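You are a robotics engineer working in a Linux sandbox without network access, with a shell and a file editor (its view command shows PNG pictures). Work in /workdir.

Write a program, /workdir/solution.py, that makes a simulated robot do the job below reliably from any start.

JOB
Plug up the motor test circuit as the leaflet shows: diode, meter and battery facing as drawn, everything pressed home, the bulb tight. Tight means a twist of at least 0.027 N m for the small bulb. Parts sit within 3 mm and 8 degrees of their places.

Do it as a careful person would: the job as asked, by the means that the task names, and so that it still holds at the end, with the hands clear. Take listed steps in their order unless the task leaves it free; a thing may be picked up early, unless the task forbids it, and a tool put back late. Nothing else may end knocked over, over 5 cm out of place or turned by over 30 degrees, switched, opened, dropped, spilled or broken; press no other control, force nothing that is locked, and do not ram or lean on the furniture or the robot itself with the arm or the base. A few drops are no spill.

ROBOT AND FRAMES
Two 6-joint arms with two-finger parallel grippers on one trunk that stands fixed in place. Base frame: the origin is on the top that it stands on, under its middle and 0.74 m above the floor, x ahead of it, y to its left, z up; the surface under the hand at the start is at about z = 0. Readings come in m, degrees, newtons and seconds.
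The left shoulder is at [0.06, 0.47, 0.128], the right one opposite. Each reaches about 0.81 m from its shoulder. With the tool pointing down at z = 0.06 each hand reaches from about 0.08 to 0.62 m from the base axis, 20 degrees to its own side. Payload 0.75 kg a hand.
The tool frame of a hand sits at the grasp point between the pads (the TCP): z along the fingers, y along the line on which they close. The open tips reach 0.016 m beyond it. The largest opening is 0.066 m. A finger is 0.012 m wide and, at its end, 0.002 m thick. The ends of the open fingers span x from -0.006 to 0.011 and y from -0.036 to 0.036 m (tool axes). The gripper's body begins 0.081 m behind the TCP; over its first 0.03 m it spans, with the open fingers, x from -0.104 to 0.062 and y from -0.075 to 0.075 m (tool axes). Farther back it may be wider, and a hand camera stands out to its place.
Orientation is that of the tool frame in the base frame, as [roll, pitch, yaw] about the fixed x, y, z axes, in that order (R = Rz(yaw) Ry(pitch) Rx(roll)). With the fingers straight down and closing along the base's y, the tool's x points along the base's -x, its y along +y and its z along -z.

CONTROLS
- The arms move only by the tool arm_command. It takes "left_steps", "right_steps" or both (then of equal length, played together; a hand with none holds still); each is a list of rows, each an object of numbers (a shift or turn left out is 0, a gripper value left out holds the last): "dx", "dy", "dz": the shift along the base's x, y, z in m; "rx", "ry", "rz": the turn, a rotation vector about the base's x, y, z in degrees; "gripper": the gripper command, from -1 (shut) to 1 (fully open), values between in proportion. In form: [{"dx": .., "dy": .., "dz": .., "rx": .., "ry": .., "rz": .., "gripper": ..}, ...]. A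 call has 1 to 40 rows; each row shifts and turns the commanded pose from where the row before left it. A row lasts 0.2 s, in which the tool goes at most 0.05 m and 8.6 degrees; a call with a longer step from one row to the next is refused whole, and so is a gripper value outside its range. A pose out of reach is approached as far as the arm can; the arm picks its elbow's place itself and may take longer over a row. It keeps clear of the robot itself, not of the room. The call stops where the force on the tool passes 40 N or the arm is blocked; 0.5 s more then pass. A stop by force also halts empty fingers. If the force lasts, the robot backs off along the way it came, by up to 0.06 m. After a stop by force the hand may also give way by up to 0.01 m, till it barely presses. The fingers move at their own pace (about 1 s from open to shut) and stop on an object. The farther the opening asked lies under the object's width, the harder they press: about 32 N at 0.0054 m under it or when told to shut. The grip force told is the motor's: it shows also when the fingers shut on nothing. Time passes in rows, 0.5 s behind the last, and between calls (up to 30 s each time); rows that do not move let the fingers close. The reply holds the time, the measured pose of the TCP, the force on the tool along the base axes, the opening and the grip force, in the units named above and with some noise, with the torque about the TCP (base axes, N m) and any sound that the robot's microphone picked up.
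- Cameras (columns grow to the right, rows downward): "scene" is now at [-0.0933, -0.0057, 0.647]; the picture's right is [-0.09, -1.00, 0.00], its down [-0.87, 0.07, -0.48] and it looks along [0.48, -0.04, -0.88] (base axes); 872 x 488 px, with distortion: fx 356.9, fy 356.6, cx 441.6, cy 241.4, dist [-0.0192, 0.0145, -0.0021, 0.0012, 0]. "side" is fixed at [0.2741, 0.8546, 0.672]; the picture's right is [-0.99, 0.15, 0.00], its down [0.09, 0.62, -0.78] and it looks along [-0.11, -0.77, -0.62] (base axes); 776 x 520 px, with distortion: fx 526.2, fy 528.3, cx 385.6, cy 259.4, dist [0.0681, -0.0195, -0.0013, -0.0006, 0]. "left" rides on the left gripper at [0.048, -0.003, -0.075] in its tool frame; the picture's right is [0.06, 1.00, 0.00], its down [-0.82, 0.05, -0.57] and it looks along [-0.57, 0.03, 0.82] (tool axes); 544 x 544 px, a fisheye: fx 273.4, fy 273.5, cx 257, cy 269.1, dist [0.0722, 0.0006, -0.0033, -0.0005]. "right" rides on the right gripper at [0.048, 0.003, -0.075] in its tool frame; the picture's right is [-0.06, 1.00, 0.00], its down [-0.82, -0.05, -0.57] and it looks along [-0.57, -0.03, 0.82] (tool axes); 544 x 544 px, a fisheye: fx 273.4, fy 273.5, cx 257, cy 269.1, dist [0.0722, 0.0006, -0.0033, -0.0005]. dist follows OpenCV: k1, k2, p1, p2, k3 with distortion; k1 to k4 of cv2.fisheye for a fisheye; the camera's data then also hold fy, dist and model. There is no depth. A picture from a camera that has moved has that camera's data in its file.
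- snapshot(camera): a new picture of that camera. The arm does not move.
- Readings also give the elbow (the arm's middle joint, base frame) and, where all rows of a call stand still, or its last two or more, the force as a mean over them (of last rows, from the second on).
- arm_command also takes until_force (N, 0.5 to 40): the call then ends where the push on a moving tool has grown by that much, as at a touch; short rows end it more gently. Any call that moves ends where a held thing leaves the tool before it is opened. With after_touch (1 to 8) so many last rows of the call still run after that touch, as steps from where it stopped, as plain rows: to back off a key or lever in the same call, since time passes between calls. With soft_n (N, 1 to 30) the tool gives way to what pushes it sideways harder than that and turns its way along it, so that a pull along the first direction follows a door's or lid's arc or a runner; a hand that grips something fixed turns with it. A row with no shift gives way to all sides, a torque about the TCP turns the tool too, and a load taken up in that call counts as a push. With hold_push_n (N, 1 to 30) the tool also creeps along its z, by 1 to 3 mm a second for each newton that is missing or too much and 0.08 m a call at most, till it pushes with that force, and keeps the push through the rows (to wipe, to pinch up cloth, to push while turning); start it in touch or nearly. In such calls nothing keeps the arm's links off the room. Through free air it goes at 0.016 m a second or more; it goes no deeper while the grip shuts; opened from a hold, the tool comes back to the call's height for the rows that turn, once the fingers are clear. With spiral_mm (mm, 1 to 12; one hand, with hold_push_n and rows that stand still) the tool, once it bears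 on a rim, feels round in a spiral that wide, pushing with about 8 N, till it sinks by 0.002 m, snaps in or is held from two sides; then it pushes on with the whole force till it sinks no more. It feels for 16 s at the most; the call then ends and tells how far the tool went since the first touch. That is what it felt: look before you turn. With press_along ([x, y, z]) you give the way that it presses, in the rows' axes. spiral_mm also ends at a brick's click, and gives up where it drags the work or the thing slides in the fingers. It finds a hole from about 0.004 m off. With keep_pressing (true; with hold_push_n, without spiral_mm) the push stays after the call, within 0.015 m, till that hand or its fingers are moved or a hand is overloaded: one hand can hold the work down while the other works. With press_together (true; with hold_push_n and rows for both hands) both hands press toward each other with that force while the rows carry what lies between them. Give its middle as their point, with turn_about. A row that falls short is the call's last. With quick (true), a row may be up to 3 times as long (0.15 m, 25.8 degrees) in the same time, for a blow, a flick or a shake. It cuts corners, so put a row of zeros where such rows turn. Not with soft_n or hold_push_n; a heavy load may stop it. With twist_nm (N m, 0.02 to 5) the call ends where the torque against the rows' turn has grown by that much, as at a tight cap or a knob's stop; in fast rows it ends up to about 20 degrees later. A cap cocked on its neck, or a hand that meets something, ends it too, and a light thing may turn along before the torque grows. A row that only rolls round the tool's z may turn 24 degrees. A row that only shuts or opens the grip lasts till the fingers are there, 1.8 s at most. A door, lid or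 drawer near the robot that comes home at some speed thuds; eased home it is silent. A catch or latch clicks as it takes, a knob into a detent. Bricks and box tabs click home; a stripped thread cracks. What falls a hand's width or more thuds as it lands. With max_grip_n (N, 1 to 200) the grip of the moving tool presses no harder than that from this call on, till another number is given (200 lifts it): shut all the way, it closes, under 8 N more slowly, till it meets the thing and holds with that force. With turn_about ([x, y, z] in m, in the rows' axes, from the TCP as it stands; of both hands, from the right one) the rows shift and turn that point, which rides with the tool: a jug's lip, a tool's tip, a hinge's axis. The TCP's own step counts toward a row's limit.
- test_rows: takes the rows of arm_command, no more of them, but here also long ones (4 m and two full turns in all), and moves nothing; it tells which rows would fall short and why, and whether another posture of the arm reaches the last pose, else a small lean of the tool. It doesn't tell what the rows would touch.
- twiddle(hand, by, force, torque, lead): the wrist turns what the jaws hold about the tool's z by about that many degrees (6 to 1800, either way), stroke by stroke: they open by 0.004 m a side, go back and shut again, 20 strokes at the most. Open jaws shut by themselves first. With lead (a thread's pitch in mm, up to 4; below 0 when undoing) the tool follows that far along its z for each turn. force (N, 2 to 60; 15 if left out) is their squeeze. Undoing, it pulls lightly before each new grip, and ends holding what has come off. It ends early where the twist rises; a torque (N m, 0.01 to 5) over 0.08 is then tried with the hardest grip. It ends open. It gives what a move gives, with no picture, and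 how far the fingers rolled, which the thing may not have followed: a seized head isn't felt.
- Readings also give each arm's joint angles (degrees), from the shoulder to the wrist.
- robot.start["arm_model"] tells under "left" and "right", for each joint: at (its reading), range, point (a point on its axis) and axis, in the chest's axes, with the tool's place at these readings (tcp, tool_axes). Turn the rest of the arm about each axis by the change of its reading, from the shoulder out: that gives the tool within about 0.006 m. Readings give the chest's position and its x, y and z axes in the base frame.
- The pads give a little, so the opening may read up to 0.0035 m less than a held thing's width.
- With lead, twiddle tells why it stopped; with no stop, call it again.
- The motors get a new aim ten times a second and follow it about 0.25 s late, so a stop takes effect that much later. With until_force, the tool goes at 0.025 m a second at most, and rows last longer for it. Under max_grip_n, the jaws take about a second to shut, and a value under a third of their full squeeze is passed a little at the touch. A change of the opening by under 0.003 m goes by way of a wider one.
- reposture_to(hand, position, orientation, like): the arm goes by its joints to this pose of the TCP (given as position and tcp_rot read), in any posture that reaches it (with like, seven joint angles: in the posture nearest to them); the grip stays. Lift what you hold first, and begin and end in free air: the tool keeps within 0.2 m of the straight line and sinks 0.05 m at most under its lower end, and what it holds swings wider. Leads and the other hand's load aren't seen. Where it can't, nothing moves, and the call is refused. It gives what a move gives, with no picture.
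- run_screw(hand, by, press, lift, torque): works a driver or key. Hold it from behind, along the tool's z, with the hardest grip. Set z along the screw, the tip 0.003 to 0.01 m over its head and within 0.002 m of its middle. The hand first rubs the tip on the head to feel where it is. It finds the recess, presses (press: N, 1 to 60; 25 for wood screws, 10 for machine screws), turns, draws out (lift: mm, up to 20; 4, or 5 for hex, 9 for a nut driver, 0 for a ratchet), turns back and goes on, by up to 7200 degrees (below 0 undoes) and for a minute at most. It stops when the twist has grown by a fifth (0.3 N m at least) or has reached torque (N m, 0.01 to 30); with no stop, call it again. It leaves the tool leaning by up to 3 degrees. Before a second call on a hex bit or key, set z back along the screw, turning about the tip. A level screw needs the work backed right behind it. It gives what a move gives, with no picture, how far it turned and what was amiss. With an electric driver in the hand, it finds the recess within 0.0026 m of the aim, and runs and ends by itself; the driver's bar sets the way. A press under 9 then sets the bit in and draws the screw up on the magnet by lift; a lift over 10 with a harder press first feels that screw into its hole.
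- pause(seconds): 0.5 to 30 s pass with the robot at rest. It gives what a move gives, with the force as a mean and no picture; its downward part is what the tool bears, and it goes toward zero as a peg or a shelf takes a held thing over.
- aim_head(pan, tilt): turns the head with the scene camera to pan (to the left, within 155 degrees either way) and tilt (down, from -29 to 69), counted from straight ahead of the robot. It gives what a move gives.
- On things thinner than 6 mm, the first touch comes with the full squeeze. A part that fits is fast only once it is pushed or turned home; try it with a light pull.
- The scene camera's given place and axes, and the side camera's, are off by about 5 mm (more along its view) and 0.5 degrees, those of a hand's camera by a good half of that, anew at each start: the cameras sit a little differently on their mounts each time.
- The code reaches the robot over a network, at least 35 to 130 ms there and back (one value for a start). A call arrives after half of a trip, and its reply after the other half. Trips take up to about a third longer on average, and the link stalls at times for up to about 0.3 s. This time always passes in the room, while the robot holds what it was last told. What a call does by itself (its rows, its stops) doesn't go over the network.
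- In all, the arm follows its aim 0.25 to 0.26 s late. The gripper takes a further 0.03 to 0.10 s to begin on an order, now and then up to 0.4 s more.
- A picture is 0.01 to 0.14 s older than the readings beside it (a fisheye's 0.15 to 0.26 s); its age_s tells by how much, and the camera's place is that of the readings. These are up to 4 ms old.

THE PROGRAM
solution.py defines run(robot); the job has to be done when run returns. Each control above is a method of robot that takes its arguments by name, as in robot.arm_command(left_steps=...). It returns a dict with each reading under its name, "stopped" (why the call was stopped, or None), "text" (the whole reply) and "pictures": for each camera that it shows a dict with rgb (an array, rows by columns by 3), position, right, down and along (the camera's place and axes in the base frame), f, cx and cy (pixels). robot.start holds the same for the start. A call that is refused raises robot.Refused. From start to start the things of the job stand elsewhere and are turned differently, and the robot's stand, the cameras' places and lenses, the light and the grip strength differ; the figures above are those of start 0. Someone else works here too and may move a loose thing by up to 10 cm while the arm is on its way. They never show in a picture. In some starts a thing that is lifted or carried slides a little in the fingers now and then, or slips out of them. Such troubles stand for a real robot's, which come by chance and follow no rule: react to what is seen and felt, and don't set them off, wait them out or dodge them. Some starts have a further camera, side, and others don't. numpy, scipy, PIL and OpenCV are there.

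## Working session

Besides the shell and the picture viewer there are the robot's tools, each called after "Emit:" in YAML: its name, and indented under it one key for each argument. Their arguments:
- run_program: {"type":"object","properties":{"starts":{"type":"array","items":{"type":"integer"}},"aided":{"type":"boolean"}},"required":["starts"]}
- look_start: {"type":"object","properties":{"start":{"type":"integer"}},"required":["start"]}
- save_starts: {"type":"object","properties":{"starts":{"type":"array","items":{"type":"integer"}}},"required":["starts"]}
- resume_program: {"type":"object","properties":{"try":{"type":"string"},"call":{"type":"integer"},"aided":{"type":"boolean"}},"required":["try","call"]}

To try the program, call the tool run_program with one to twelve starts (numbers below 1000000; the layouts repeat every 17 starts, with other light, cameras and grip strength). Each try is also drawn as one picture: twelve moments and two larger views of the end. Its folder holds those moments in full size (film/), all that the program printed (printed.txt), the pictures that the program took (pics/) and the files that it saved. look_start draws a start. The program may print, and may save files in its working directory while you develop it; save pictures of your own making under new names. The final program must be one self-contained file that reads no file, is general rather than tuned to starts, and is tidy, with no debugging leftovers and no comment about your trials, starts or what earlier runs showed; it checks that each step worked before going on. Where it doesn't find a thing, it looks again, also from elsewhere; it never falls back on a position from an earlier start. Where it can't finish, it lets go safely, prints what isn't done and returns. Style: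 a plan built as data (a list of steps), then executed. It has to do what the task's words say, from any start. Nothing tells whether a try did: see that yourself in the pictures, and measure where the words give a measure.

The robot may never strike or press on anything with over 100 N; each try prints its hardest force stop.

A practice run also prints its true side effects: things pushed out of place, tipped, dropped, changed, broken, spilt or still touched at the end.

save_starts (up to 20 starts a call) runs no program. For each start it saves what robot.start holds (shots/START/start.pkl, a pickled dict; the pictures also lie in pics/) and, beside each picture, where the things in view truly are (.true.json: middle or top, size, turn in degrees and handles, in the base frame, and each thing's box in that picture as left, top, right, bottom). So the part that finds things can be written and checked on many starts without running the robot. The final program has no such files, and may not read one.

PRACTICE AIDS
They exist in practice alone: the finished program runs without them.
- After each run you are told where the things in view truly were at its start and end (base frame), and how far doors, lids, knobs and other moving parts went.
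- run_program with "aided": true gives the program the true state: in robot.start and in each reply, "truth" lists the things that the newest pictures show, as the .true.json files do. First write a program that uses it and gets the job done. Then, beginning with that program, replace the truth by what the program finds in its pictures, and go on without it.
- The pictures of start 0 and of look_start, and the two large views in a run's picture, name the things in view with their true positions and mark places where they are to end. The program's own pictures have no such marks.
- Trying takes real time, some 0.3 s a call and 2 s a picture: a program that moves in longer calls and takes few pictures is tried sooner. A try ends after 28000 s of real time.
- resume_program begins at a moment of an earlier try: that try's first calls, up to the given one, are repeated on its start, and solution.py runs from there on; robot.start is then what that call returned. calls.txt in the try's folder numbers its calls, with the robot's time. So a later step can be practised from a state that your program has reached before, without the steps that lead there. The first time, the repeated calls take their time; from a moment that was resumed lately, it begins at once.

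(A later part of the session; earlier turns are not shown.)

Emit:
run_program:
  starts: [34,35,36,37,38,49,47,50,41,44,45,43]
  aided: true

```text
start 34: the program ran to its end; ended at 1871 s after 1101 calls; force stops 0; side effects: none; picture: runs/025_start34/film.png
truly, at the start (base frame, m): link plug middle [0.12, 0.292, 0.007], turned -149.0 degrees; current meter middle [0.223, 0.389, 0.015], turned 9.0 degrees; bulb holder middle [0.441, 0.416, 0.01], turned -153.0 degrees; link plug middle [0.426, 0.18, 0.019], turned -147.0 degrees; fuse plug middle [0.164, 0.273, 0.018], turned 84.0 degrees; battery plug middle [0.379, 0.271, 0.029], turned -12.0 degrees; diode plug middle [0.465, -0.458, 0.018], turned 93.0 degrees; link plug middle [0.189, -0.125, 0.019], turned 131.0 degrees; resistor plug middle [0.152, -0.266, 0.01], turned -154.0 degrees; motor plug middle [0.394, -0.251, 0.028], turned 22.0 degrees; link plug middle [0.205, -0.353, 0.019], turned -14.0 degrees; speed control middle [0.512, -0.375, 0.015], turned -127.0 degrees; small bulb middle [0.219, -0.01, 0.026], turned -97.0 degrees; control knob middle [0.131, 0.142, 0.008], turned -17.0 degrees; test propeller middle [0.224, -0.27, 0.027], turned -90.0 degrees; motor test board middle [0.34, 0.0, 0.024], turned -90.0 degrees
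truly, at the end (base frame, m): link plug middle [0.285, -0.035, 0.04], turned 90.0 degrees; current meter middle [0.397, 0.109, 0.041], turned -90.0 degrees; bulb holder middle [0.341, 0.036, 0.042], turned 90.0 degrees; link plug middle [0.341, 0.109, 0.04], turned 90.0 degrees; fuse plug middle [0.285, 0.037, 0.04], turned -90.0 degrees; battery plug middle [0.285, 0.109, 0.044], turned -90.0 degrees; diode plug middle [0.397, -0.036, 0.041], turned -90.0 degrees; link plug middle [0.397, -0.108, 0.04], turned 90.0 degrees; resistor plug middle [0.341, -0.036, 0.04], turned 90.0 degrees; motor plug middle [0.397, 0.038, 0.063], turned 90.0 degrees; link plug middle [0.341, -0.108, 0.04], turned -90.0 degrees; speed control middle [0.285, -0.107, 0.045], turned 90.0 degrees; small bulb middle [0.341, 0.036, 0.066], turned 117.0 degrees; control knob middle [0.285, -0.107, 0.065], turned -122.0 degrees; test propeller middle [0.397, 0.034, 0.1], turned 112.0 degrees; green club t-shirt middle [0.619, 0.41, 0.035], its own corners (two of the hem, then the upper outer ends) [[0.538, 0.415, 0.002], [0.614, 0.433, 0.001], [0.635, 0.312, 0.001], [0.558, 0.483, 0.003]], the middle of its top edge [0.71, 0.358, 0.002], 17% lying open
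knob: it is not to be found
knob: it did not go in
knob: it is not in the hand as it was
knob: it did not go in
motor: the left hand is held up
battery: it is not where it was
cpu 216 wall 3285

start 35: the program ran to its end; ended at 1327 s after 764 calls; force stops 0; side effects: none; picture: runs/025_start35/film.png
truly, at the start (base frame, m): link plug middle [0.14, 0.347, 0.007], turned 3.0 degrees; current meter middle [0.332, 0.339, 0.019], turned 132.0 degrees; bulb holder middle [0.224, 0.361, 0.01], turned 49.0 degrees; link plug middle [0.234, 0.144, 0.019], turned 59.0 degrees; fuse plug middle [0.208, 0.195, 0.022], turned -72.0 degrees; battery plug middle [0.407, 0.341, 0.022], turned -96.0 degrees; diode plug middle [0.39, -0.468, 0.018], turned 17.0 degrees; link plug middle [0.23, -0.448, 0.018], turned -14.0 degrees; resistor plug middle [0.213, -0.223, 0.022], turned -177.0 degrees; motor plug middle [0.275, -0.345, 0.028], turned -18.0 degrees; link plug middle [0.128, -0.183, 0.019], turned 51.0 degrees; speed control middle [0.458, -0.418, 0.02], turned -106.0 degrees; small bulb middle [0.401, 0.237, 0.026], turned 48.0 degrees; control knob middle [0.148, 0.163, 0.02], turned 120.0 degrees; test propeller middle [0.174, -0.32, 0.027], turned -90.0 degrees; motor test board middle [0.29, -0.05, 0.024], turned -90.0 degrees
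truly, at the end (base frame, m): link plug middle [0.291, 0.057, 0.04], turned 90.0 degrees; current meter middle [0.347, 0.057, 0.041], turned -90.0 degrees; bulb holder middle [0.291, -0.015, 0.042], turned -90.0 degrees; link plug middle [0.235, -0.087, 0.04], turned -90.0 degrees; fuse plug middle [0.235, -0.014, 0.04], turned 90.0 degrees; battery plug middle [0.235, 0.057, 0.044], turned -90.0 degrees; diode plug middle [0.347, -0.087, 0.04], turned -90.0 degrees; link plug middle [0.291, -0.159, 0.04], turned 90.0 degrees; resistor plug middle [0.291, -0.087, 0.04], turned -90.0 degrees; motor plug middle [0.347, -0.015, 0.062], turned 90.0 degrees; link plug middle [0.347, -0.159, 0.04], turned 90.0 degrees; speed control middle [0.235, -0.16, 0.046], turned 90.0 degrees; small bulb middle [0.291, -0.015, 0.066], turned -82.0 degrees; control knob middle [0.235, -0.161, 0.066], turned -141.0 degrees; test propeller middle [0.342, -0.013, 0.099], turned -8.0 degrees; blue club t-shirt middle [0.57, -0.461, 0.037], its own corners (two of the hem, then the upper outer ends) [[0.582, -0.53, 0.002], [0.552, -0.485, 0.002], [0.56, -0.352, 0.001], [0.633, -0.476, 0.005]], the middle of its top edge [0.578, -0.423, 0.055], 17% lying open
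link: the left arm was stopped: out of reach
link: the left hand is held up
link: the left hand is held up
link: it did not go in
motor: the left hand is held up
propeller: it did not go in
cpu 141 wall 2579

start 36: the program ran to its end; ended at 1257 s after 674 calls; force stops 0; side effects: none; picture: runs/025_start36/film.png
truly, at the start (base frame, m): link plug middle [0.267, 0.306, 0.019], turned -9.0 degrees; current meter middle [0.392, 0.331, 0.019], turned -141.0 degrees; bulb holder middle [0.327, 0.112, 0.032], turned 2.0 degrees; link plug middle [0.172, 0.372, 0.007], turned 29.0 degrees; fuse plug middle [0.307, 0.369, 0.018], turned 149.0 degrees; battery plug middle [0.077, 0.189, 0.015], turned -142.0 degrees; diode plug middle [0.282, -0.447, 0.018], turned 88.0 degrees; link plug middle [0.094, -0.299, 0.007], turned -152.0 degrees; resistor plug middle [0.224, -0.238, 0.022], turned 63.0 degrees; motor plug middle [0.075, -0.241, 0.016], turned -16.0 degrees; link plug middle [0.442, -0.282, 0.014], turned -177.0 degrees; speed control middle [0.275, -0.345, 0.027], turned 108.0 degrees; small bulb middle [0.426, 0.141, 0.026], turned 132.0 degrees; control knob middle [0.415, 0.048, 0.02], turned -38.0 degrees; test propeller middle [0.174, -0.32, 0.027], turned -90.0 degrees; motor test board middle [0.29, -0.05, 0.024], turned -90.0 degrees
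truly, at the end (base frame, m): link plug middle [0.291, 0.058, 0.04], turned -90.0 degrees; current meter middle [0.347, 0.058, 0.041], turned -90.0 degrees; bulb holder middle [0.291, -0.015, 0.042], turned -90.0 degrees; link plug middle [0.235, -0.086, 0.04], turned -90.0 degrees; fuse plug middle [0.235, -0.014, 0.04], turned -90.0 degrees; battery plug middle [0.235, 0.058, 0.044], turned -90.0 degrees; diode plug middle [0.347, -0.086, 0.04], turned -90.0 degrees; link plug middle [0.291, -0.159, 0.04], turned 90.0 degrees; resistor plug middle [0.291, -0.087, 0.04], turned 90.0 degrees; motor plug middle [0.347, -0.013, 0.062], turned -90.0 degrees; link plug middle [0.347, -0.158, 0.04], turned -90.0 degrees; speed control middle [0.235, -0.158, 0.045], turned 90.0 degrees; small bulb middle [0.291, -0.015, 0.066], turned 180.0 degrees; control knob middle [0.235, -0.158, 0.065], turned -104.0 degrees; test propeller middle [0.352, -0.013, 0.1], turned -157.0 degrees; blue club t-shirt middle [0.57, -0.462, 0.037], its own corners (two of the hem, then the upper outer ends) [[0.583, -0.529, 0.002], [0.552, -0.485, 0.002], [0.561, -0.352, 0.001], [0.634, -0.476, 0.005]], the middle of its top edge [0.577, -0.425, 0.056], 17% lying open
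propeller: the right hand is held up
cpu 127 wall 2340

start 37: the program ran to its end; ended at 1628 s after 888 calls; force stops 0; side effects: none; picture: runs/025_start37/film.png
truly, at the start (base frame, m): link plug middle [0.182, 0.171, 0.019], turned 179.0 degrees; current meter middle [0.302, 0.274, 0.027], turned -11.0 degrees; bulb holder middle [0.279, 0.185, 0.022], turned 158.0 degrees; link plug middle [0.42, 0.399, 0.018], turned 175.0 degrees; fuse plug middle [0.154, 0.291, 0.018], turned -73.0 degrees; battery plug middle [0.396, 0.216, 0.027], turned -83.0 degrees; diode plug middle [0.392, -0.43, 0.01], turned -171.0 degrees; link plug middle [0.311, -0.29, 0.019], turned -39.0 degrees; resistor plug middle [0.151, -0.242, 0.01], turned -132.0 degrees; motor plug middle [0.254, -0.358, 0.026], turned 180.0 degrees; link plug middle [0.435, -0.386, 0.013], turned -93.0 degrees; speed control middle [0.461, -0.359, 0.035], turned 178.0 degrees; small bulb middle [0.198, 0.347, 0.026], turned -101.0 degrees; control knob middle [0.249, 0.389, 0.011], turned 5.0 degrees; test propeller middle [0.224, -0.27, 0.027], turned -90.0 degrees; motor test board middle [0.34, 0.0, 0.024], turned -90.0 degrees
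truly, at the end (base frame, m): link plug middle [0.341, 0.107, 0.04], turned -90.0 degrees; current meter middle [0.397, 0.107, 0.041], turned -90.0 degrees; bulb holder middle [0.341, 0.035, 0.042], turned -90.0 degrees; link plug middle [0.341, -0.108, 0.04], turned -90.0 degrees; fuse plug middle [0.285, 0.036, 0.04], turned -90.0 degrees; battery plug middle [0.285, 0.107, 0.044], turned -90.0 degrees; diode plug middle [0.397, -0.037, 0.04], turned -90.0 degrees; link plug middle [0.397, -0.109, 0.04], turned -90.0 degrees; resistor plug middle [0.341, -0.037, 0.04], turned 90.0 degrees; motor plug middle [0.397, 0.037, 0.063], turned -90.0 degrees; link plug middle [0.285, -0.037, 0.04], turned 90.0 degrees; speed control middle [0.285, -0.109, 0.045], turned -90.0 degrees; small bulb middle [0.341, 0.035, 0.067], turned 126.0 degrees; control knob middle [0.285, -0.108, 0.065], turned 56.0 degrees; test propeller middle [0.397, 0.034, 0.1], turned 112.0 degrees; blue club t-shirt middle [0.62, -0.412, 0.037], its own corners (two of the hem, then the upper outer ends) [[0.632, -0.479, 0.002], [0.602, -0.435, 0.002], [0.611, -0.302, 0.001], [0.684, -0.426, 0.005]], the middle of its top edge [0.627, -0.375, 0.056], 17% lying open
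link: it did not go in
speed control: it is not where it was
speed control: there was no good way to its place from where it lay
speed control: there was no good way to its place from where it lay
speed control: there was no good way to its place from where it lay
battery: it is not where it was
cpu 172 wall 2836

start 38: the program ran to its end; ended at 1220 s after 665 calls; force stops 0; side effects: none; picture: runs/025_start38/film.png
truly, at the start (base frame, m): link plug middle [0.278, 0.238, 0.019], turned 100.0 degrees; current meter middle [0.089, 0.238, 0.019], turned 12.0 degrees; bulb holder middle [0.428, 0.266, 0.022], turned -111.0 degrees; link plug middle [0.155, -0.072, 0.019], turned -135.0 degrees; fuse plug middle [0.312, 0.289, 0.032], turned 74.0 degrees; battery plug middle [0.172, 0.069, 0.027], turned 69.0 degrees; diode plug middle [0.485, -0.37, 0.01], turned 69.0 degrees; link plug middle [0.365, -0.452, 0.007], turned -4.0 degrees; resistor plug middle [0.329, -0.228, 0.022], turned -156.0 degrees; motor plug middle [0.122, -0.249, 0.04], turned 76.0 degrees; link plug middle [0.417, -0.431, 0.018], turned -32.0 degrees; speed control middle [0.349, -0.372, 0.029], turned 80.0 degrees; small bulb middle [0.108, 0.193, 0.014], turned -101.0 degrees; control knob middle [0.435, 0.34, 0.008], turned 95.0 degrees; test propeller middle [0.174, -0.32, 0.027], turned -90.0 degrees; motor test board middle [0.29, -0.05, 0.024], turned -90.0 degrees
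truly, at the end (base frame, m): link plug middle [0.291, 0.057, 0.04], turned -90.0 degrees; current meter middle [0.347, 0.057, 0.041], turned -90.0 degrees; bulb holder middle [0.291, -0.015, 0.042], turned -90.0 degrees; link plug middle [0.347, -0.159, 0.04], turned 90.0 degrees; fuse plug middle [0.235, -0.015, 0.04], turned 90.0 degrees; battery plug middle [0.235, 0.057, 0.044], turned -90.0 degrees; diode plug middle [0.347, -0.087, 0.041], turned -90.0 degrees; link plug middle [0.235, -0.087, 0.04], turned -90.0 degrees; resistor plug middle [0.291, -0.087, 0.04], turned -90.0 degrees; motor plug middle [0.347, -0.014, 0.062], turned 90.0 degrees; link plug middle [0.291, -0.159, 0.04], turned -90.0 degrees; speed control middle [0.235, -0.16, 0.046], turned 90.0 degrees; small bulb middle [0.291, -0.015, 0.066], turned 113.0 degrees; control knob middle [0.235, -0.16, 0.066], turned -56.0 degrees; test propeller middle [0.343, -0.011, 0.1], turned -8.0 degrees; blue club t-shirt middle [0.57, -0.462, 0.037], its own corners (two of the hem, then the upper outer ends) [[0.583, -0.529, 0.002], [0.552, -0.485, 0.002], [0.561, -0.352, 0.001], [0.634, -0.476, 0.005]], the middle of its top edge [0.577, -0.425, 0.056], 17% lying open
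propeller: it is not in the hand as it was
cpu 128 wall 2206

start 49: the program ran to its end; ended at 1305 s after 740 calls; force stops 0; side effects: none; picture: runs/025_start49/film.png
truly, at the start (base frame, m): link plug middle [0.354, 0.197, 0.019], turned 25.0 degrees; current meter middle [0.319, 0.413, 0.019], turned 59.0 degrees; bulb holder middle [0.118, 0.298, 0.022], turned 60.0 degrees; link plug middle [0.374, 0.337, 0.019], turned 115.0 degrees; fuse plug middle [0.016, 0.207, 0.01], turned -9.0 degrees; battery plug middle [0.029, 0.096, 0.022], turned -90.0 degrees; diode plug middle [0.003, -0.267, 0.01], turned -120.0 degrees; link plug middle [0.369, 0.05, 0.019], turned 88.0 degrees; resistor plug middle [0.223, -0.32, 0.022], turned -107.0 degrees; motor plug middle [0.283, -0.459, 0.016], turned 169.0 degrees; link plug middle [0.236, -0.403, 0.018], turned 103.0 degrees; speed control middle [0.267, -0.323, 0.037], turned 45.0 degrees; small bulb middle [0.368, 0.395, 0.014], turned 161.0 degrees; control knob middle [0.315, 0.267, 0.02], turned -148.0 degrees; test propeller middle [0.124, -0.27, 0.027], turned -90.0 degrees; motor test board middle [0.24, 0.0, 0.024], turned -90.0 degrees
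truly, at the end (base frame, m): link plug middle [0.241, 0.108, 0.04], turned 90.0 degrees; current meter middle [0.297, 0.108, 0.041], turned -90.0 degrees; bulb holder middle [0.241, 0.036, 0.042], turned 90.0 degrees; link plug middle [0.185, -0.036, 0.04], turned 90.0 degrees; fuse plug middle [0.185, 0.036, 0.04], turned 90.0 degrees; battery plug middle [0.185, 0.108, 0.044], turned -90.0 degrees; diode plug middle [0.297, -0.036, 0.04], turned -90.0 degrees; link plug middle [0.297, -0.108, 0.04], turned 90.0 degrees; resistor plug middle [0.241, -0.036, 0.04], turned -90.0 degrees; motor plug middle [0.297, 0.036, 0.062], turned -90.0 degrees; link plug middle [0.241, -0.108, 0.04], turned -90.0 degrees; speed control middle [0.185, -0.109, 0.045], turned 90.0 degrees; small bulb middle [0.241, 0.036, 0.066], turned -3.0 degrees; control knob middle [0.185, -0.109, 0.065], turned -145.0 degrees; test propeller middle [0.294, 0.032, 0.099], turned 81.0 degrees; blue club t-shirt middle [0.52, -0.412, 0.037], its own corners (two of the hem, then the upper outer ends) [[0.532, -0.48, 0.002], [0.502, -0.435, 0.002], [0.511, -0.302, 0.001], [0.584, -0.426, 0.005]], the middle of its top edge [0.527, -0.375, 0.056], 17% lying open
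link: it does not sit in its place
link: it does not sit in its place
cpu 137 wall 2554

start 47: the program ran to its end; ended at 1153 s after 636 calls; force stops 0; side effects: none; picture: runs/025_start47/film.png
truly, at the start (base frame, m): link plug middle [0.213, 0.105, 0.019], turned 179.0 degrees; current meter middle [0.514, 0.259, 0.019], turned -159.0 degrees; bulb holder middle [0.123, 0.205, 0.01], turned 107.0 degrees; link plug middle [0.167, 0.383, 0.013], turned -3.0 degrees; fuse plug middle [0.452, 0.361, 0.03], turned 153.0 degrees; battery plug middle [0.221, 0.274, 0.027], turned 2.0 degrees; diode plug middle [0.221, 0.052, 0.03], turned -94.0 degrees; link plug middle [0.301, -0.401, 0.018], turned 175.0 degrees; resistor plug middle [0.189, -0.412, 0.01], turned -42.0 degrees; motor plug middle [0.55, -0.306, 0.016], turned 112.0 degrees; link plug middle [0.24, -0.329, 0.019], turned -52.0 degrees; speed control middle [0.203, -0.118, 0.035], turned 92.0 degrees; small bulb middle [0.336, 0.25, 0.026], turned 111.0 degrees; control knob middle [0.292, 0.382, 0.011], turned 179.0 degrees; test propeller middle [0.224, -0.27, 0.027], turned -90.0 degrees; motor test board middle [0.34, 0.0, 0.024], turned -90.0 degrees
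truly, at the end (base frame, m): link plug middle [0.341, 0.108, 0.04], turned 90.0 degrees; current meter middle [0.397, 0.108, 0.041], turned -90.0 degrees; bulb holder middle [0.341, 0.036, 0.042], turned -90.0 degrees; link plug middle [0.285, -0.035, 0.04], turned 90.0 degrees; fuse plug middle [0.285, 0.037, 0.041], turned 90.0 degrees; battery plug middle [0.285, 0.109, 0.044], turned -90.0 degrees; diode plug middle [0.397, -0.035, 0.041], turned -90.0 degrees; link plug middle [0.341, -0.107, 0.04], turned 90.0 degrees; resistor plug middle [0.341, -0.036, 0.04], turned -90.0 degrees; motor plug middle [0.397, 0.038, 0.063], turned 90.0 degrees; link plug middle [0.397, -0.108, 0.04], turned -90.0 degrees; speed control middle [0.285, -0.108, 0.045], turned -90.0 degrees; small bulb middle [0.341, 0.036, 0.067], turned -113.0 degrees; control knob middle [0.285, -0.108, 0.065], turned 77.0 degrees; test propeller middle [0.397, 0.034, 0.1], turned 112.0 degrees; blue club t-shirt middle [0.62, -0.411, 0.037], its own corners (two of the hem, then the upper outer ends) [[0.632, -0.479, 0.002], [0.602, -0.435, 0.002], [0.61, -0.301, 0.001], [0.684, -0.426, 0.005]], the middle of its top edge [0.627, -0.375, 0.056], 17% lying open
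link: there was no good way to its place from where it lay
meter: it did not go in
cpu 116 wall 2260

start 50: the program ran to its end; ended at 1513 s after 834 calls; force stops 0; side effects: none; picture: runs/025_start50/film.png
truly, at the start (base frame, m): link plug middle [0.155, 0.352, 0.007], turned -98.0 degrees; current meter middle [0.494, 0.262, 0.019], turned 102.0 degrees; bulb holder middle [0.394, 0.19, 0.022], turned 90.0 degrees; link plug middle [0.244, 0.365, 0.019], turned 119.0 degrees; fuse plug middle [0.323, 0.285, 0.022], turned 69.0 degrees; battery plug middle [0.165, 0.305, 0.021], turned -168.0 degrees; diode plug middle [0.222, -0.427, 0.01], turned -171.0 degrees; link plug middle [0.16, -0.202, 0.018], turned -90.0 degrees; resistor plug middle [0.293, -0.177, 0.022], turned 10.0 degrees; motor plug middle [0.1, -0.283, 0.016], turned 47.0 degrees; link plug middle [0.364, -0.369, 0.019], turned -132.0 degrees; speed control middle [0.449, -0.386, 0.023], turned 66.0 degrees; small bulb middle [0.195, -0.109, 0.026], turned -165.0 degrees; control knob middle [0.347, 0.398, 0.008], turned -143.0 degrees; test propeller middle [0.224, -0.27, 0.027], turned -90.0 degrees; motor test board middle [0.34, 0.0, 0.024], turned -90.0 degrees
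truly, at the end (base frame, m): link plug middle [0.285, -0.037, 0.04], turned -90.0 degrees; current meter middle [0.397, 0.107, 0.041], turned -90.0 degrees; bulb holder middle [0.341, 0.035, 0.042], turned -90.0 degrees; link plug middle [0.341, 0.107, 0.04], turned 90.0 degrees; fuse plug middle [0.285, 0.035, 0.04], turned -90.0 degrees; battery plug middle [0.285, 0.107, 0.044], turned -90.0 degrees; diode plug middle [0.397, -0.037, 0.04], turned -90.0 degrees; link plug middle [0.397, -0.109, 0.04], turned 90.0 degrees; resistor plug middle [0.341, -0.037, 0.04], turned 90.0 degrees; motor plug middle [0.397, 0.036, 0.062], turned 90.0 degrees; link plug middle [0.341, -0.109, 0.04], turned 90.0 degrees; speed control middle [0.285, -0.11, 0.046], turned -90.0 degrees; small bulb middle [0.341, 0.035, 0.067], turned 25.0 degrees; control knob middle [0.285, -0.11, 0.065], turned -165.0 degrees; test propeller middle [0.397, 0.032, 0.1], turned 112.0 degrees; green club t-shirt middle [0.619, 0.41, 0.035], its own corners (two of the hem, then the upper outer ends) [[0.538, 0.415, 0.002], [0.614, 0.433, 0.001], [0.635, 0.312, 0.001], [0.558, 0.483, 0.003]], the middle of its top edge [0.711, 0.358, 0.002], 17% lying open
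link: there was no good way to its place from where it lay
link: there was no good way to its place from where it lay
diode: it did not go in
motor: it sits in its place, but was not heard to snap home
battery: it is not where it was
cpu 147 wall 2723

start 41: the program ran to its end; ended at 1281 s after 683 calls; force stops 0; side effects: none; picture: runs/025_start41/film.png
truly, at the start (base frame, m): link plug middle [0.422, 0.275, 0.019], turned 115.0 degrees; current meter middle [0.164, 0.369, 0.019], turned -142.0 degrees; bulb holder middle [0.476, 0.294, 0.022], turned -16.0 degrees; link plug middle [0.19, 0.03, 0.019], turned 128.0 degrees; fuse plug middle [0.326, 0.283, 0.022], turned 54.0 degrees; battery plug middle [0.254, 0.235, 0.029], turned 79.0 degrees; diode plug middle [0.202, -0.15, 0.022], turned -9.0 degrees; link plug middle [0.368, -0.324, 0.032], turned 30.0 degrees; resistor plug middle [0.084, -0.218, 0.01], turned 107.0 degrees; motor plug middle [0.534, -0.267, 0.016], turned -54.0 degrees; link plug middle [0.139, -0.326, 0.018], turned -31.0 degrees; speed control middle [0.353, -0.374, 0.023], turned 10.0 degrees; small bulb middle [0.252, 0.401, 0.007], turned 4.0 degrees; control knob middle [0.126, 0.273, 0.008], turned -88.0 degrees; test propeller middle [0.224, -0.27, 0.027], turned -90.0 degrees; motor test board middle [0.34, 0.0, 0.024], turned -90.0 degrees
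truly, at the end (base frame, m): link plug middle [0.285, -0.036, 0.04], turned -90.0 degrees; current meter middle [0.397, 0.108, 0.041], turned -90.0 degrees; bulb holder middle [0.341, 0.036, 0.042], turned 90.0 degrees; link plug middle [0.341, 0.108, 0.04], turned -90.0 degrees; fuse plug middle [0.285, 0.036, 0.04], turned -90.0 degrees; battery plug middle [0.285, 0.108, 0.044], turned -90.0 degrees; diode plug middle [0.397, -0.036, 0.04], turned -90.0 degrees; link plug middle [0.397, -0.108, 0.04], turned 90.0 degrees; resistor plug middle [0.341, -0.036, 0.04], turned -90.0 degrees; motor plug middle [0.397, 0.037, 0.063], turned 90.0 degrees; link plug middle [0.341, -0.108, 0.04], turned 90.0 degrees; speed control middle [0.285, -0.108, 0.046], turned -90.0 degrees; small bulb middle [0.341, 0.036, 0.067], turned 157.0 degrees; control knob middle [0.285, -0.109, 0.065], turned 121.0 degrees; test propeller middle [0.392, 0.041, 0.1], turned -8.0 degrees; blue club t-shirt middle [0.62, -0.412, 0.037], its own corners (two of the hem, then the upper outer ends) [[0.632, -0.479, 0.002], [0.602, -0.435, 0.002], [0.611, -0.302, 0.001], [0.684, -0.426, 0.005]], the middle of its top edge [0.627, -0.375, 0.056], 17% lying open
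resistor: it did not go in
bulb holder: it is not in the hand as it was
cpu 131 wall 2265

start 44: the program ran to its end; ended at 1665 s after 951 calls; force stops 0; side effects: none; picture: runs/025_start44/film.png
truly, at the start (base frame, m): link plug middle [0.414, 0.346, 0.007], turned 84.0 degrees; current meter middle [0.276, 0.362, 0.017], turned 180.0 degrees; bulb holder middle [0.134, 0.267, 0.022], turned 112.0 degrees; link plug middle [0.204, 0.304, 0.019], turned 67.0 degrees; fuse plug middle [0.159, -0.081, 0.022], turned 76.0 degrees; battery plug middle [0.346, 0.161, 0.028], turned -105.0 degrees; diode plug middle [0.449, -0.16, 0.016], turned -1.0 degrees; link plug middle [0.104, -0.245, 0.018], turned -80.0 degrees; resistor plug middle [0.278, -0.345, 0.022], turned 74.0 degrees; motor plug middle [0.283, -0.491, 0.017], turned -96.0 degrees; link plug middle [0.146, -0.248, 0.019], turned -113.0 degrees; speed control middle [0.418, -0.33, 0.035], turned -139.0 degrees; small bulb middle [0.303, 0.439, 0.007], turned -4.0 degrees; control knob middle [0.23, 0.223, 0.02], turned -169.0 degrees; test propeller middle [0.174, -0.32, 0.027], turned -90.0 degrees; motor test board middle [0.29, -0.05, 0.024], turned -90.0 degrees
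truly, at the end (base frame, m): link plug middle [0.235, -0.086, 0.04], turned -90.0 degrees; current meter middle [0.347, 0.057, 0.041], turned -90.0 degrees; bulb holder middle [0.291, -0.015, 0.042], turned 90.0 degrees; link plug middle [0.291, 0.058, 0.04], turned 90.0 degrees; fuse plug middle [0.235, -0.015, 0.04], turned 90.0 degrees; battery plug middle [0.235, 0.057, 0.044], turned -90.0 degrees; diode plug middle [0.347, -0.086, 0.04], turned -90.0 degrees; link plug middle [0.291, -0.158, 0.04], turned 90.0 degrees; resistor plug middle [0.291, -0.087, 0.04], turned 90.0 degrees; motor plug middle [0.347, -0.015, 0.062], turned -90.0 degrees; link plug middle [0.347, -0.159, 0.04], turned 90.0 degrees; speed control middle [0.235, -0.159, 0.045], turned -90.0 degrees; small bulb middle [0.291, -0.015, 0.066], turned 117.0 degrees; control knob middle [0.235, -0.159, 0.065], turned -106.0 degrees; test propeller middle [0.347, -0.02, 0.1], turned 112.0 degrees; blue club t-shirt middle [0.57, -0.462, 0.037], its own corners (two of the hem, then the upper outer ends) [[0.582, -0.53, 0.002], [0.552, -0.485, 0.002], [0.56, -0.352, 0.001], [0.633, -0.476, 0.005]], the middle of its top edge [0.577, -0.425, 0.056], 17% lying open
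link: it is not where it was
meter: it is not in the hand as it was
meter: the left hand is held up
meter: it is not in the hand as it was
meter: the fingers missed it
meter: it is not in the hand as it was
cpu 187 wall 3060

start 45: the program ran to its end; ended at 1967 s after 1212 calls; force stops 0; side effects: none; picture: runs/025_start45/film.png
truly, at the start (base frame, m): link plug middle [0.127, 0.16, 0.007], turned -38.0 degrees; current meter middle [0.375, 0.408, 0.019], turned -78.0 degrees; bulb holder middle [0.407, 0.195, 0.022], turned -143.0 degrees; link plug middle [0.475, 0.367, 0.019], turned -101.0 degrees; fuse plug middle [0.156, 0.3, 0.01], turned 151.0 degrees; battery plug middle [0.167, 0.133, 0.021], turned 7.0 degrees; diode plug middle [0.274, -0.421, 0.01], turned -137.0 degrees; link plug middle [0.321, -0.291, 0.019], turned -167.0 degrees; resistor plug middle [0.216, -0.407, 0.018], turned 165.0 degrees; motor plug middle [0.454, -0.328, 0.038], turned -108.0 degrees; link plug middle [0.409, -0.181, 0.019], turned 68.0 degrees; speed control middle [0.131, -0.224, 0.023], turned -172.0 degrees; small bulb middle [0.211, 0.07, 0.026], turned -121.0 degrees; control knob middle [0.223, 0.415, 0.008], turned 134.0 degrees; test propeller middle [0.224, -0.27, 0.027], turned -90.0 degrees; motor test board middle [0.34, 0.0, 0.024], turned -90.0 degrees
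truly, at the end (base frame, m): link plug middle [0.341, -0.108, 0.04], turned -90.0 degrees; current meter middle [0.375, 0.408, 0.019], turned -78.0 degrees; bulb holder middle [0.407, 0.195, 0.022], turned -143.0 degrees; link plug middle [0.341, 0.108, 0.04], turned -90.0 degrees; fuse plug middle [0.156, 0.3, 0.01], turned 151.0 degrees; battery plug middle [0.167, 0.133, 0.021], turned 7.0 degrees; diode plug middle [0.274, -0.421, 0.01], turned -137.0 degrees; link plug middle [0.397, -0.108, 0.04], turned 90.0 degrees; resistor plug middle [0.216, -0.407, 0.018], turned 165.0 degrees; motor plug middle [0.454, -0.328, 0.038], turned -108.0 degrees; link plug middle [0.409, -0.181, 0.019], turned 68.0 degrees; speed control middle [0.131, -0.224, 0.023], turned -172.0 degrees; small bulb middle [0.211, 0.07, 0.026], turned -121.0 degrees; control knob middle [0.223, 0.415, 0.008], turned 134.0 degrees; test propeller middle [0.224, -0.27, 0.027], turned -90.0 degrees; blue club t-shirt middle [0.62, -0.412, 0.037], its own corners (two of the hem, then the upper outer ends) [[0.632, -0.48, 0.002], [0.602, -0.435, 0.002], [0.61, -0.302, 0.001], [0.683, -0.426, 0.005]], the middle of its top edge [0.627, -0.375, 0.056], 17% lying open
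link: it is not to be found
link: it is not to be found
link: it is not to be found
link: it is not to be found
link: it is not to be found
                 ~~~~~~~~~~^^^^^^^^^^^^
  File "/workdir/dev/sol.py", line 1952, in fetch
    raise Setback("it is not to be found")
          ~~~~~~~^^^^^^^^^^^^^^^^^^^^^^^^^
  File "/workdir/dev/trace.py", line 131, in init
    if S['setbacks']>S.get('most',12) or S['t']>S.get('until',1900):S['most']=S['until']=1e9;raise RuntimeError('dev abort')
                                                                                             ^^^^^^^^^^^^^^^^^^^^^^^^^^^^^^^
RuntimeError: dev abort

cpu 372 wall 3159

start 43: the program ran to its end; ended at 1306 s after 715 calls; force stops 0; side effects: none; picture: runs/025_start43/film.png
truly, at the start (base frame, m): link plug middle [0.14, 0.162, 0.007], turned -67.0 degrees; current meter middle [0.387, 0.385, 0.019], turned 134.0 degrees; bulb holder middle [0.385, 0.185, 0.022], turned 106.0 degrees; link plug middle [0.472, 0.24, 0.019], turned -52.0 degrees; fuse plug middle [0.246, 0.392, 0.01], turned -8.0 degrees; battery plug middle [0.227, 0.326, 0.027], turned -91.0 degrees; diode plug middle [0.483, -0.207, 0.022], turned 129.0 degrees; link plug middle [0.401, -0.348, 0.019], turned -110.0 degrees; resistor plug middle [0.472, 0.03, 0.022], turned -128.0 degrees; motor plug middle [0.246, -0.342, 0.029], turned 96.0 degrees; link plug middle [0.494, -0.313, 0.013], turned -20.0 degrees; speed control middle [0.321, -0.415, 0.023], turned 30.0 degrees; small bulb middle [0.166, 0.347, 0.014], turned -102.0 degrees; control knob middle [0.184, 0.4, 0.008], turned 119.0 degrees; test propeller middle [0.224, -0.27, 0.027], turned -90.0 degrees; motor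 test board middle [0.34, 0.0, 0.024], turned -90.0 degrees
truly, at the end (base frame, m): link plug middle [0.285, -0.035, 0.04], turned 90.0 degrees; current meter middle [0.397, 0.108, 0.041], turned -90.0 degrees; bulb holder middle [0.341, 0.036, 0.042], turned -90.0 degrees; link plug middle [0.341, 0.109, 0.04], turned 90.0 degrees; fuse plug middle [0.285, 0.037, 0.04], turned -90.0 degrees; battery plug middle [0.285, 0.109, 0.044], turned -90.0 degrees; diode plug middle [0.397, -0.036, 0.04], turned -90.0 degrees; link plug middle [0.341, -0.108, 0.04], turned -90.0 degrees; resistor plug middle [0.341, -0.035, 0.04], turned 90.0 degrees; motor plug middle [0.397, 0.038, 0.063], turned -90.0 degrees; link plug middle [0.397, -0.107, 0.04], turned 90.0 degrees; speed control middle [0.285, -0.108, 0.045], turned -90.0 degrees; small bulb middle [0.341, 0.036, 0.066], turned -73.0 degrees; control knob middle [0.285, -0.108, 0.065], turned -104.0 degrees; test propeller middle [0.397, 0.035, 0.1], turned 112.0 degrees; green club t-shirt middle [0.619, 0.41, 0.035], its own corners (two of the hem, then the upper outer ends) [[0.538, 0.415, 0.002], [0.614, 0.433, 0.001], [0.635, 0.312, 0.001], [0.558, 0.483, 0.003]], the middle of its top edge [0.711, 0.358, 0.002], 17% lying open
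link: it did not go in
cpu 133 wall 2464
```

```bash
cd /workdir; cp -r dev/src dev/src_old6; for d in runs/025_start*; do echo "== $d snaps $(grep -c 'heard: snap' $d/trace.txt)"; grep "SETBACK\|leant\|hardest\|Traceback\|pop\|thud\|crack\|blocked\|left the tool" $d/trace.txt | cut -c1-170; tail -1 $d/trace.txt | grep -o "[a-z]*([^)]*)" | awk '{printf "%s ", $0} END{print ""}' | sed 's/([-0-9]*,[-0-9]* /(/g; s/ y[-0-9]*//g'; done
```

```text
== runs/025_start34 snaps 14
779 1314.8 SETBACK it is not to be found
886 1482.6 SETBACK it did not go in
893 1497.8 SETBACK it is not in the hand as it was
916 1543.9 SETBACK it did not go in
983 1657.7 SETBACK the left hand is held up
1058 1793.1 SETBACK it is not where it was

== runs/025_start35 snaps 14
135 247.6 SETBACK the left arm was stopped: out of reach
170 299.5 SETBACK the left hand is held up
180 308.1 SETBACK the left hand is held up
264 468.9 SETBACK it did not go in
693 1193.7 SETBACK the left hand is held up
728 1263.9 SETBACK it did not go in

== runs/025_start36 snaps 15
613 1134.3 SETBACK the right hand is held up
623 1164.3    ! arm_command ['heard: pop', "stopped in row 1 (right hand): the force on the tool changed by as much as was asked; the commanded pose now lies on the row's

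== runs/025_start37 snaps 14
246 439.4 SETBACK it did not go in
619 1108.3 SETBACK it is not where it was
636 1140.7 SETBACK there was no good way to its place from where it lay
648 1167.7 SETBACK there was no good way to its place from where it lay
665 1201.8 SETBACK there was no good way to its place from where it lay
840 1542.6 SETBACK it is not where it was

== runs/025_start38 snaps 14
606 1118.3 SETBACK it is not in the hand as it was

== runs/025_start41 snaps 14
311 586.2 SETBACK it did not go in
376 699.9 SETBACK it is not in the hand as it was

== runs/025_start43 snaps 14
155 300.9 SETBACK it did not go in

== runs/025_start44 snaps 14
199 366.1 SETBACK it is not where it was
509 879.5 SETBACK it is not in the hand as it was
531 918.1 SETBACK the left hand is held up
559 962.6 SETBACK it is not in the hand as it was
587 1005.3 SETBACK the fingers missed it
625 1066.5    ! arm_command ['heard: thud', 'stopped in row 1 (right hand): the held thing left the tool; the commanded pose is now the measured one']
628 1069.2 SETBACK it is not in the hand as it was

== runs/025_start45 snaps 3
458 752.5 SETBACK it is not to be found
609 1005.4 SETBACK it is not to be found
759 1244.2 SETBACK it is not to be found
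910 1487.0 SETBACK it is not to be found
1062 1728.7 SETBACK it is not to be found
1212 1967.2 SETBACK it is not to be found
1212 1967.2 Traceback (most recent call last):

== runs/025_start47 snaps 15
238 407.5 SETBACK there was no good way to its place from where it lay
360 620.5 SETBACK it did not go in
590 1059.2    ! arm_command ['heard: pop']

== runs/025_start49 snaps 14
225 400.1 SETBACK it does not sit in its place
258 462.2 SETBACK it does not sit in its place

== runs/025_start50 snaps 14
280 512.7 SETBACK there was no good way to its place from where it lay
292 540.3 SETBACK there was no good way to its place from where it lay
407 751.6 SETBACK it did not go in
799 1452.2 SETBACK it is not where it was
```

```bash
cd /workdir && grep "leads\|search\|=====" runs/025_start45/trace.txt | grep "link\|=====" | cut -c1-190 | head -60
```

```text
102 171.3  leads link 20 (128,364):307 (-16,-282):165 (64,-182):143 (82,-184):132 (98,-340):23 (116,-362):22 cpu 8.1
107 186.3  search #11 link at [129.6 368.9  19.8] tilt 93 score 250 share 0.83 cpu 1.3
112 193.4  search #13 link at [ -21.1 -283.8   19.1] tilt 90 score 97 share 0.62 cpu 1.2
117 200.3  search #15 link at [  75.2 -183.2   19.1] tilt 90 score 69 share 0.60 cpu 1.1
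122 206.6  search #17 link at [  74.9 -183.5   18.8] tilt 90 score 27 share 0.50 cpu 1.2
127 213.8  search #19 link at [ 103.9 -345.3   28. ] tilt 90 score -36 share 0.32 cpu 1.2
132 220.2  search #21 link at [ 110.1 -354.3   28. ] tilt 90 score -22 share 0.26 cpu 1.3
137 229.6  search #23 link at [ 75.  206.2  27.9] tilt 90 score -50 share 0.39 cpu 1.1
142 236.6  search #25 link at [  96.7 -237.5   29.2] tilt 94 score -78 share 0.43 cpu 1.3
147 243.5  search #27 link at [ -21.1 -284.2   19.1] tilt 90 score 124 share 0.70 cpu 1.1
147 243.5 ===== set_in link 0 3 cpu 62 wall 537
197 335.6 ===== set_in link 1 0 cpu 66 wall 674
237 400.9 ===== set_in link 1 3 cpu 70 wall 777
268 445.2  leads link 20 (-206,150):184 (82,-184):176 (94,32):17 (26,-254):10 (72,218):2 (116,-362):-1 cpu 7.4
273 460.8  search #48 link at [-216.5  155.4    6.9] tilt 90 score 265 share 0.85 cpu 0.9
307 511.3 ===== set_in link 2 2 cpu 83 wall 944
338 553.5  leads link 20 (82,-182):164 (62,-184):102 (116,-364):22 (90,-348):6 (26,-254):4 (26,-344):-1 cpu 7.9
343 569.6  search #59 link at [  75.7 -183.    18.9] tilt 90 score 100 share 0.58 cpu 1.0
348 577.1  search #61 link at [  75.8 -183.8   18.8] tilt 90 score 86 share 0.58 cpu 1.0
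353 584.8  search #63 link at [  22.8 -239.5   20.2] tilt 76 score -114 share 0.33 cpu 1.3
358 592.9  search #65 link at [  23.  -337.3   16.4] tilt 77 score -95 share 0.26 cpu 1.2
388 631.8  leads link 20 (82,-184):78 (60,-184):60 (86,-350):7 (-34,-318):7 (124,-362):1 (22,-254):-19 cpu 7.7
393 647.6  search #67 link at [  76.1 -183.4   18.9] tilt 90 score 99 share 0.58 cpu 1.0
398 655.2  search #69 link at [  75.6 -183.8   18.9] tilt 90 score 74 share 0.54 cpu 1.0
403 663.3  search #71 link at [  95.8 -340.5   28. ] tilt 90 score -73 share 0.22 cpu 1.3
408 671.5  search #73 link at [ -46.4 -329.9   19. ] tilt 90 score -86 share 0.24 cpu 1.2
438 711.0  leads link 20 (84,-188):99 (64,-190):85 (114,-362):48 (26,-344):21 (86,-344):14 (76,188):-1 cpu 7.8
443 726.8  search #75 link at [  75.6 -183.    19. ] tilt 90 score 89 share 0.59 cpu 1.1
448 735.3  search #77 link at [ 110.  -354.7   23.1] tilt 180 score -19 share 0.16 cpu 1.3
453 743.6  search #79 link at [  75.8 -183.5   18.9] tilt 90 score 97 share 0.62 cpu 1.0
458 752.5  search #81 link at [ 72.4 183.1  27.9] tilt 90 score -83 share 0.28 cpu 1.0
489 796.8  leads link 20 (84,-192):159 (60,-186):30 (120,-364):15 (88,-348):6 (26,-346):3 (70,218):2 cpu 8.5
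494 813.6  search #83 link at [  75.4 -183.7   18.9] tilt 90 score 98 share 0.61 cpu 1.1
499 821.9  search #85 link at [ -43.1 -233.4   12.4] tilt 24 score -66 share 0.45 cpu 1.3
504 830.3  search #87 link at [  20.  -328.9   19. ] tilt 90 score -87 share 0.18 cpu 1.4
509 839.7  search #89 link at [ 74.9 215.1  28.1] tilt 90 score -91 share 0.29 cpu 1.4
539 881.2  leads link 20 (62,-184):88 (82,-186):51 (86,-350):-3 (122,-362):-16 (18,162):-28 (-42,-344):-33 cpu 8.0
544 897.2  search #91 link at [  76.  -183.2   18.8] tilt 90 score 94 share 0.58 cpu 1.1
549 905.1  search #93 link at [  76.  -184.    18.8] tilt 90 score 91 share 0.59 cpu 1.1
554 913.4  search #95 link at [  95.7 -351.5   34.9] tilt 90 score -71 share 0.19 cpu 1.3
559 923.1  search #97 link at [ 11.6 150.6  23. ] tilt 180 score -61 share 0.45 cpu 1.2
589 964.1  leads link 20 (84,-188):115 (62,-184):92 (112,-362):56 (106,-340):32 (26,-344):18 (88,-346):15 cpu 7.9
594 980.0  search #99 link at [  75.9 -183.5   19. ] tilt 90 score 101 share 0.61 cpu 1.2
599 987.8  search #101 link at [  76.  -183.6   18.9] tilt 90 score 83 share 0.57 cpu 1.0
604 996.9  search #103 link at [ 25.1 225.9  19. ] tilt 90 score -54 share 0.29 cpu 1.2
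609 1005.4  search #105 link at [ 103.4 -349.9   28. ] tilt 90 score -32 share 0.12 cpu 1.3
639 1046.5  leads link 20 (82,-184):150 (62,-184):100 (92,-348):23 (120,-364):6 (70,220):-2 (28,-344):-5 cpu 7.3
644 1061.8  search #107 link at [  75.6 -183.1   19. ] tilt 90 score 117 share 0.62 cpu 1.0
649 1069.3  search #109 link at [  75.6 -183.9   18.9] tilt 90 score 105 share 0.61 cpu 0.9
654 1078.5  search #111 link at [ 10.4 150.6  22.9] tilt 180 score -55 share 0.45 cpu 1.2
659 1086.4  search #113 link at [ 115.2 -312.4   11.5] tilt 104 score -90 share 0.23 cpu 1.1
689 1127.4  leads link 20 (62,-188):97 (80,-184):84 (88,-354):15 (126,-362):-20 (22,-254):-29 (16,162):-31 cpu 7.1
694 1142.7  search #115 link at [  75.9 -183.8   19. ] tilt 90 score 85 share 0.61 cpu 1.0
699 1150.0  search #117 link at [  76.  -183.6   18.9] tilt 90 score 102 share 0.61 cpu 1.0
704 1158.3  search #119 link at [-40.9 229.5   6.2] tilt 19 score -30 share 0.72 cpu 1.1
709 1165.5  search #121 link at [ 100.3 -342.3   28. ] tilt 90 score -68 share 0.23 cpu 1.1
739 1204.8  leads link 20 (84,-180):66 (60,-180):48 (116,-364):47 (24,-346):15 (-320,370):12 (86,-346):8 cpu 6.9
744 1218.6  search #123 link at [-305.6  375.7   16. ] tilt 90 score -20 share 0.29 cpu 0.9
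749 1228.1  search #125 link at [ 107.  -354.4   14. ] tilt 135 score -77 share 0.21 cpu 1.1
754 1236.6  search #127 link at [  75.5 -183.3   19. ] tilt 90 score 86 share 0.58 cpu 1.1
```

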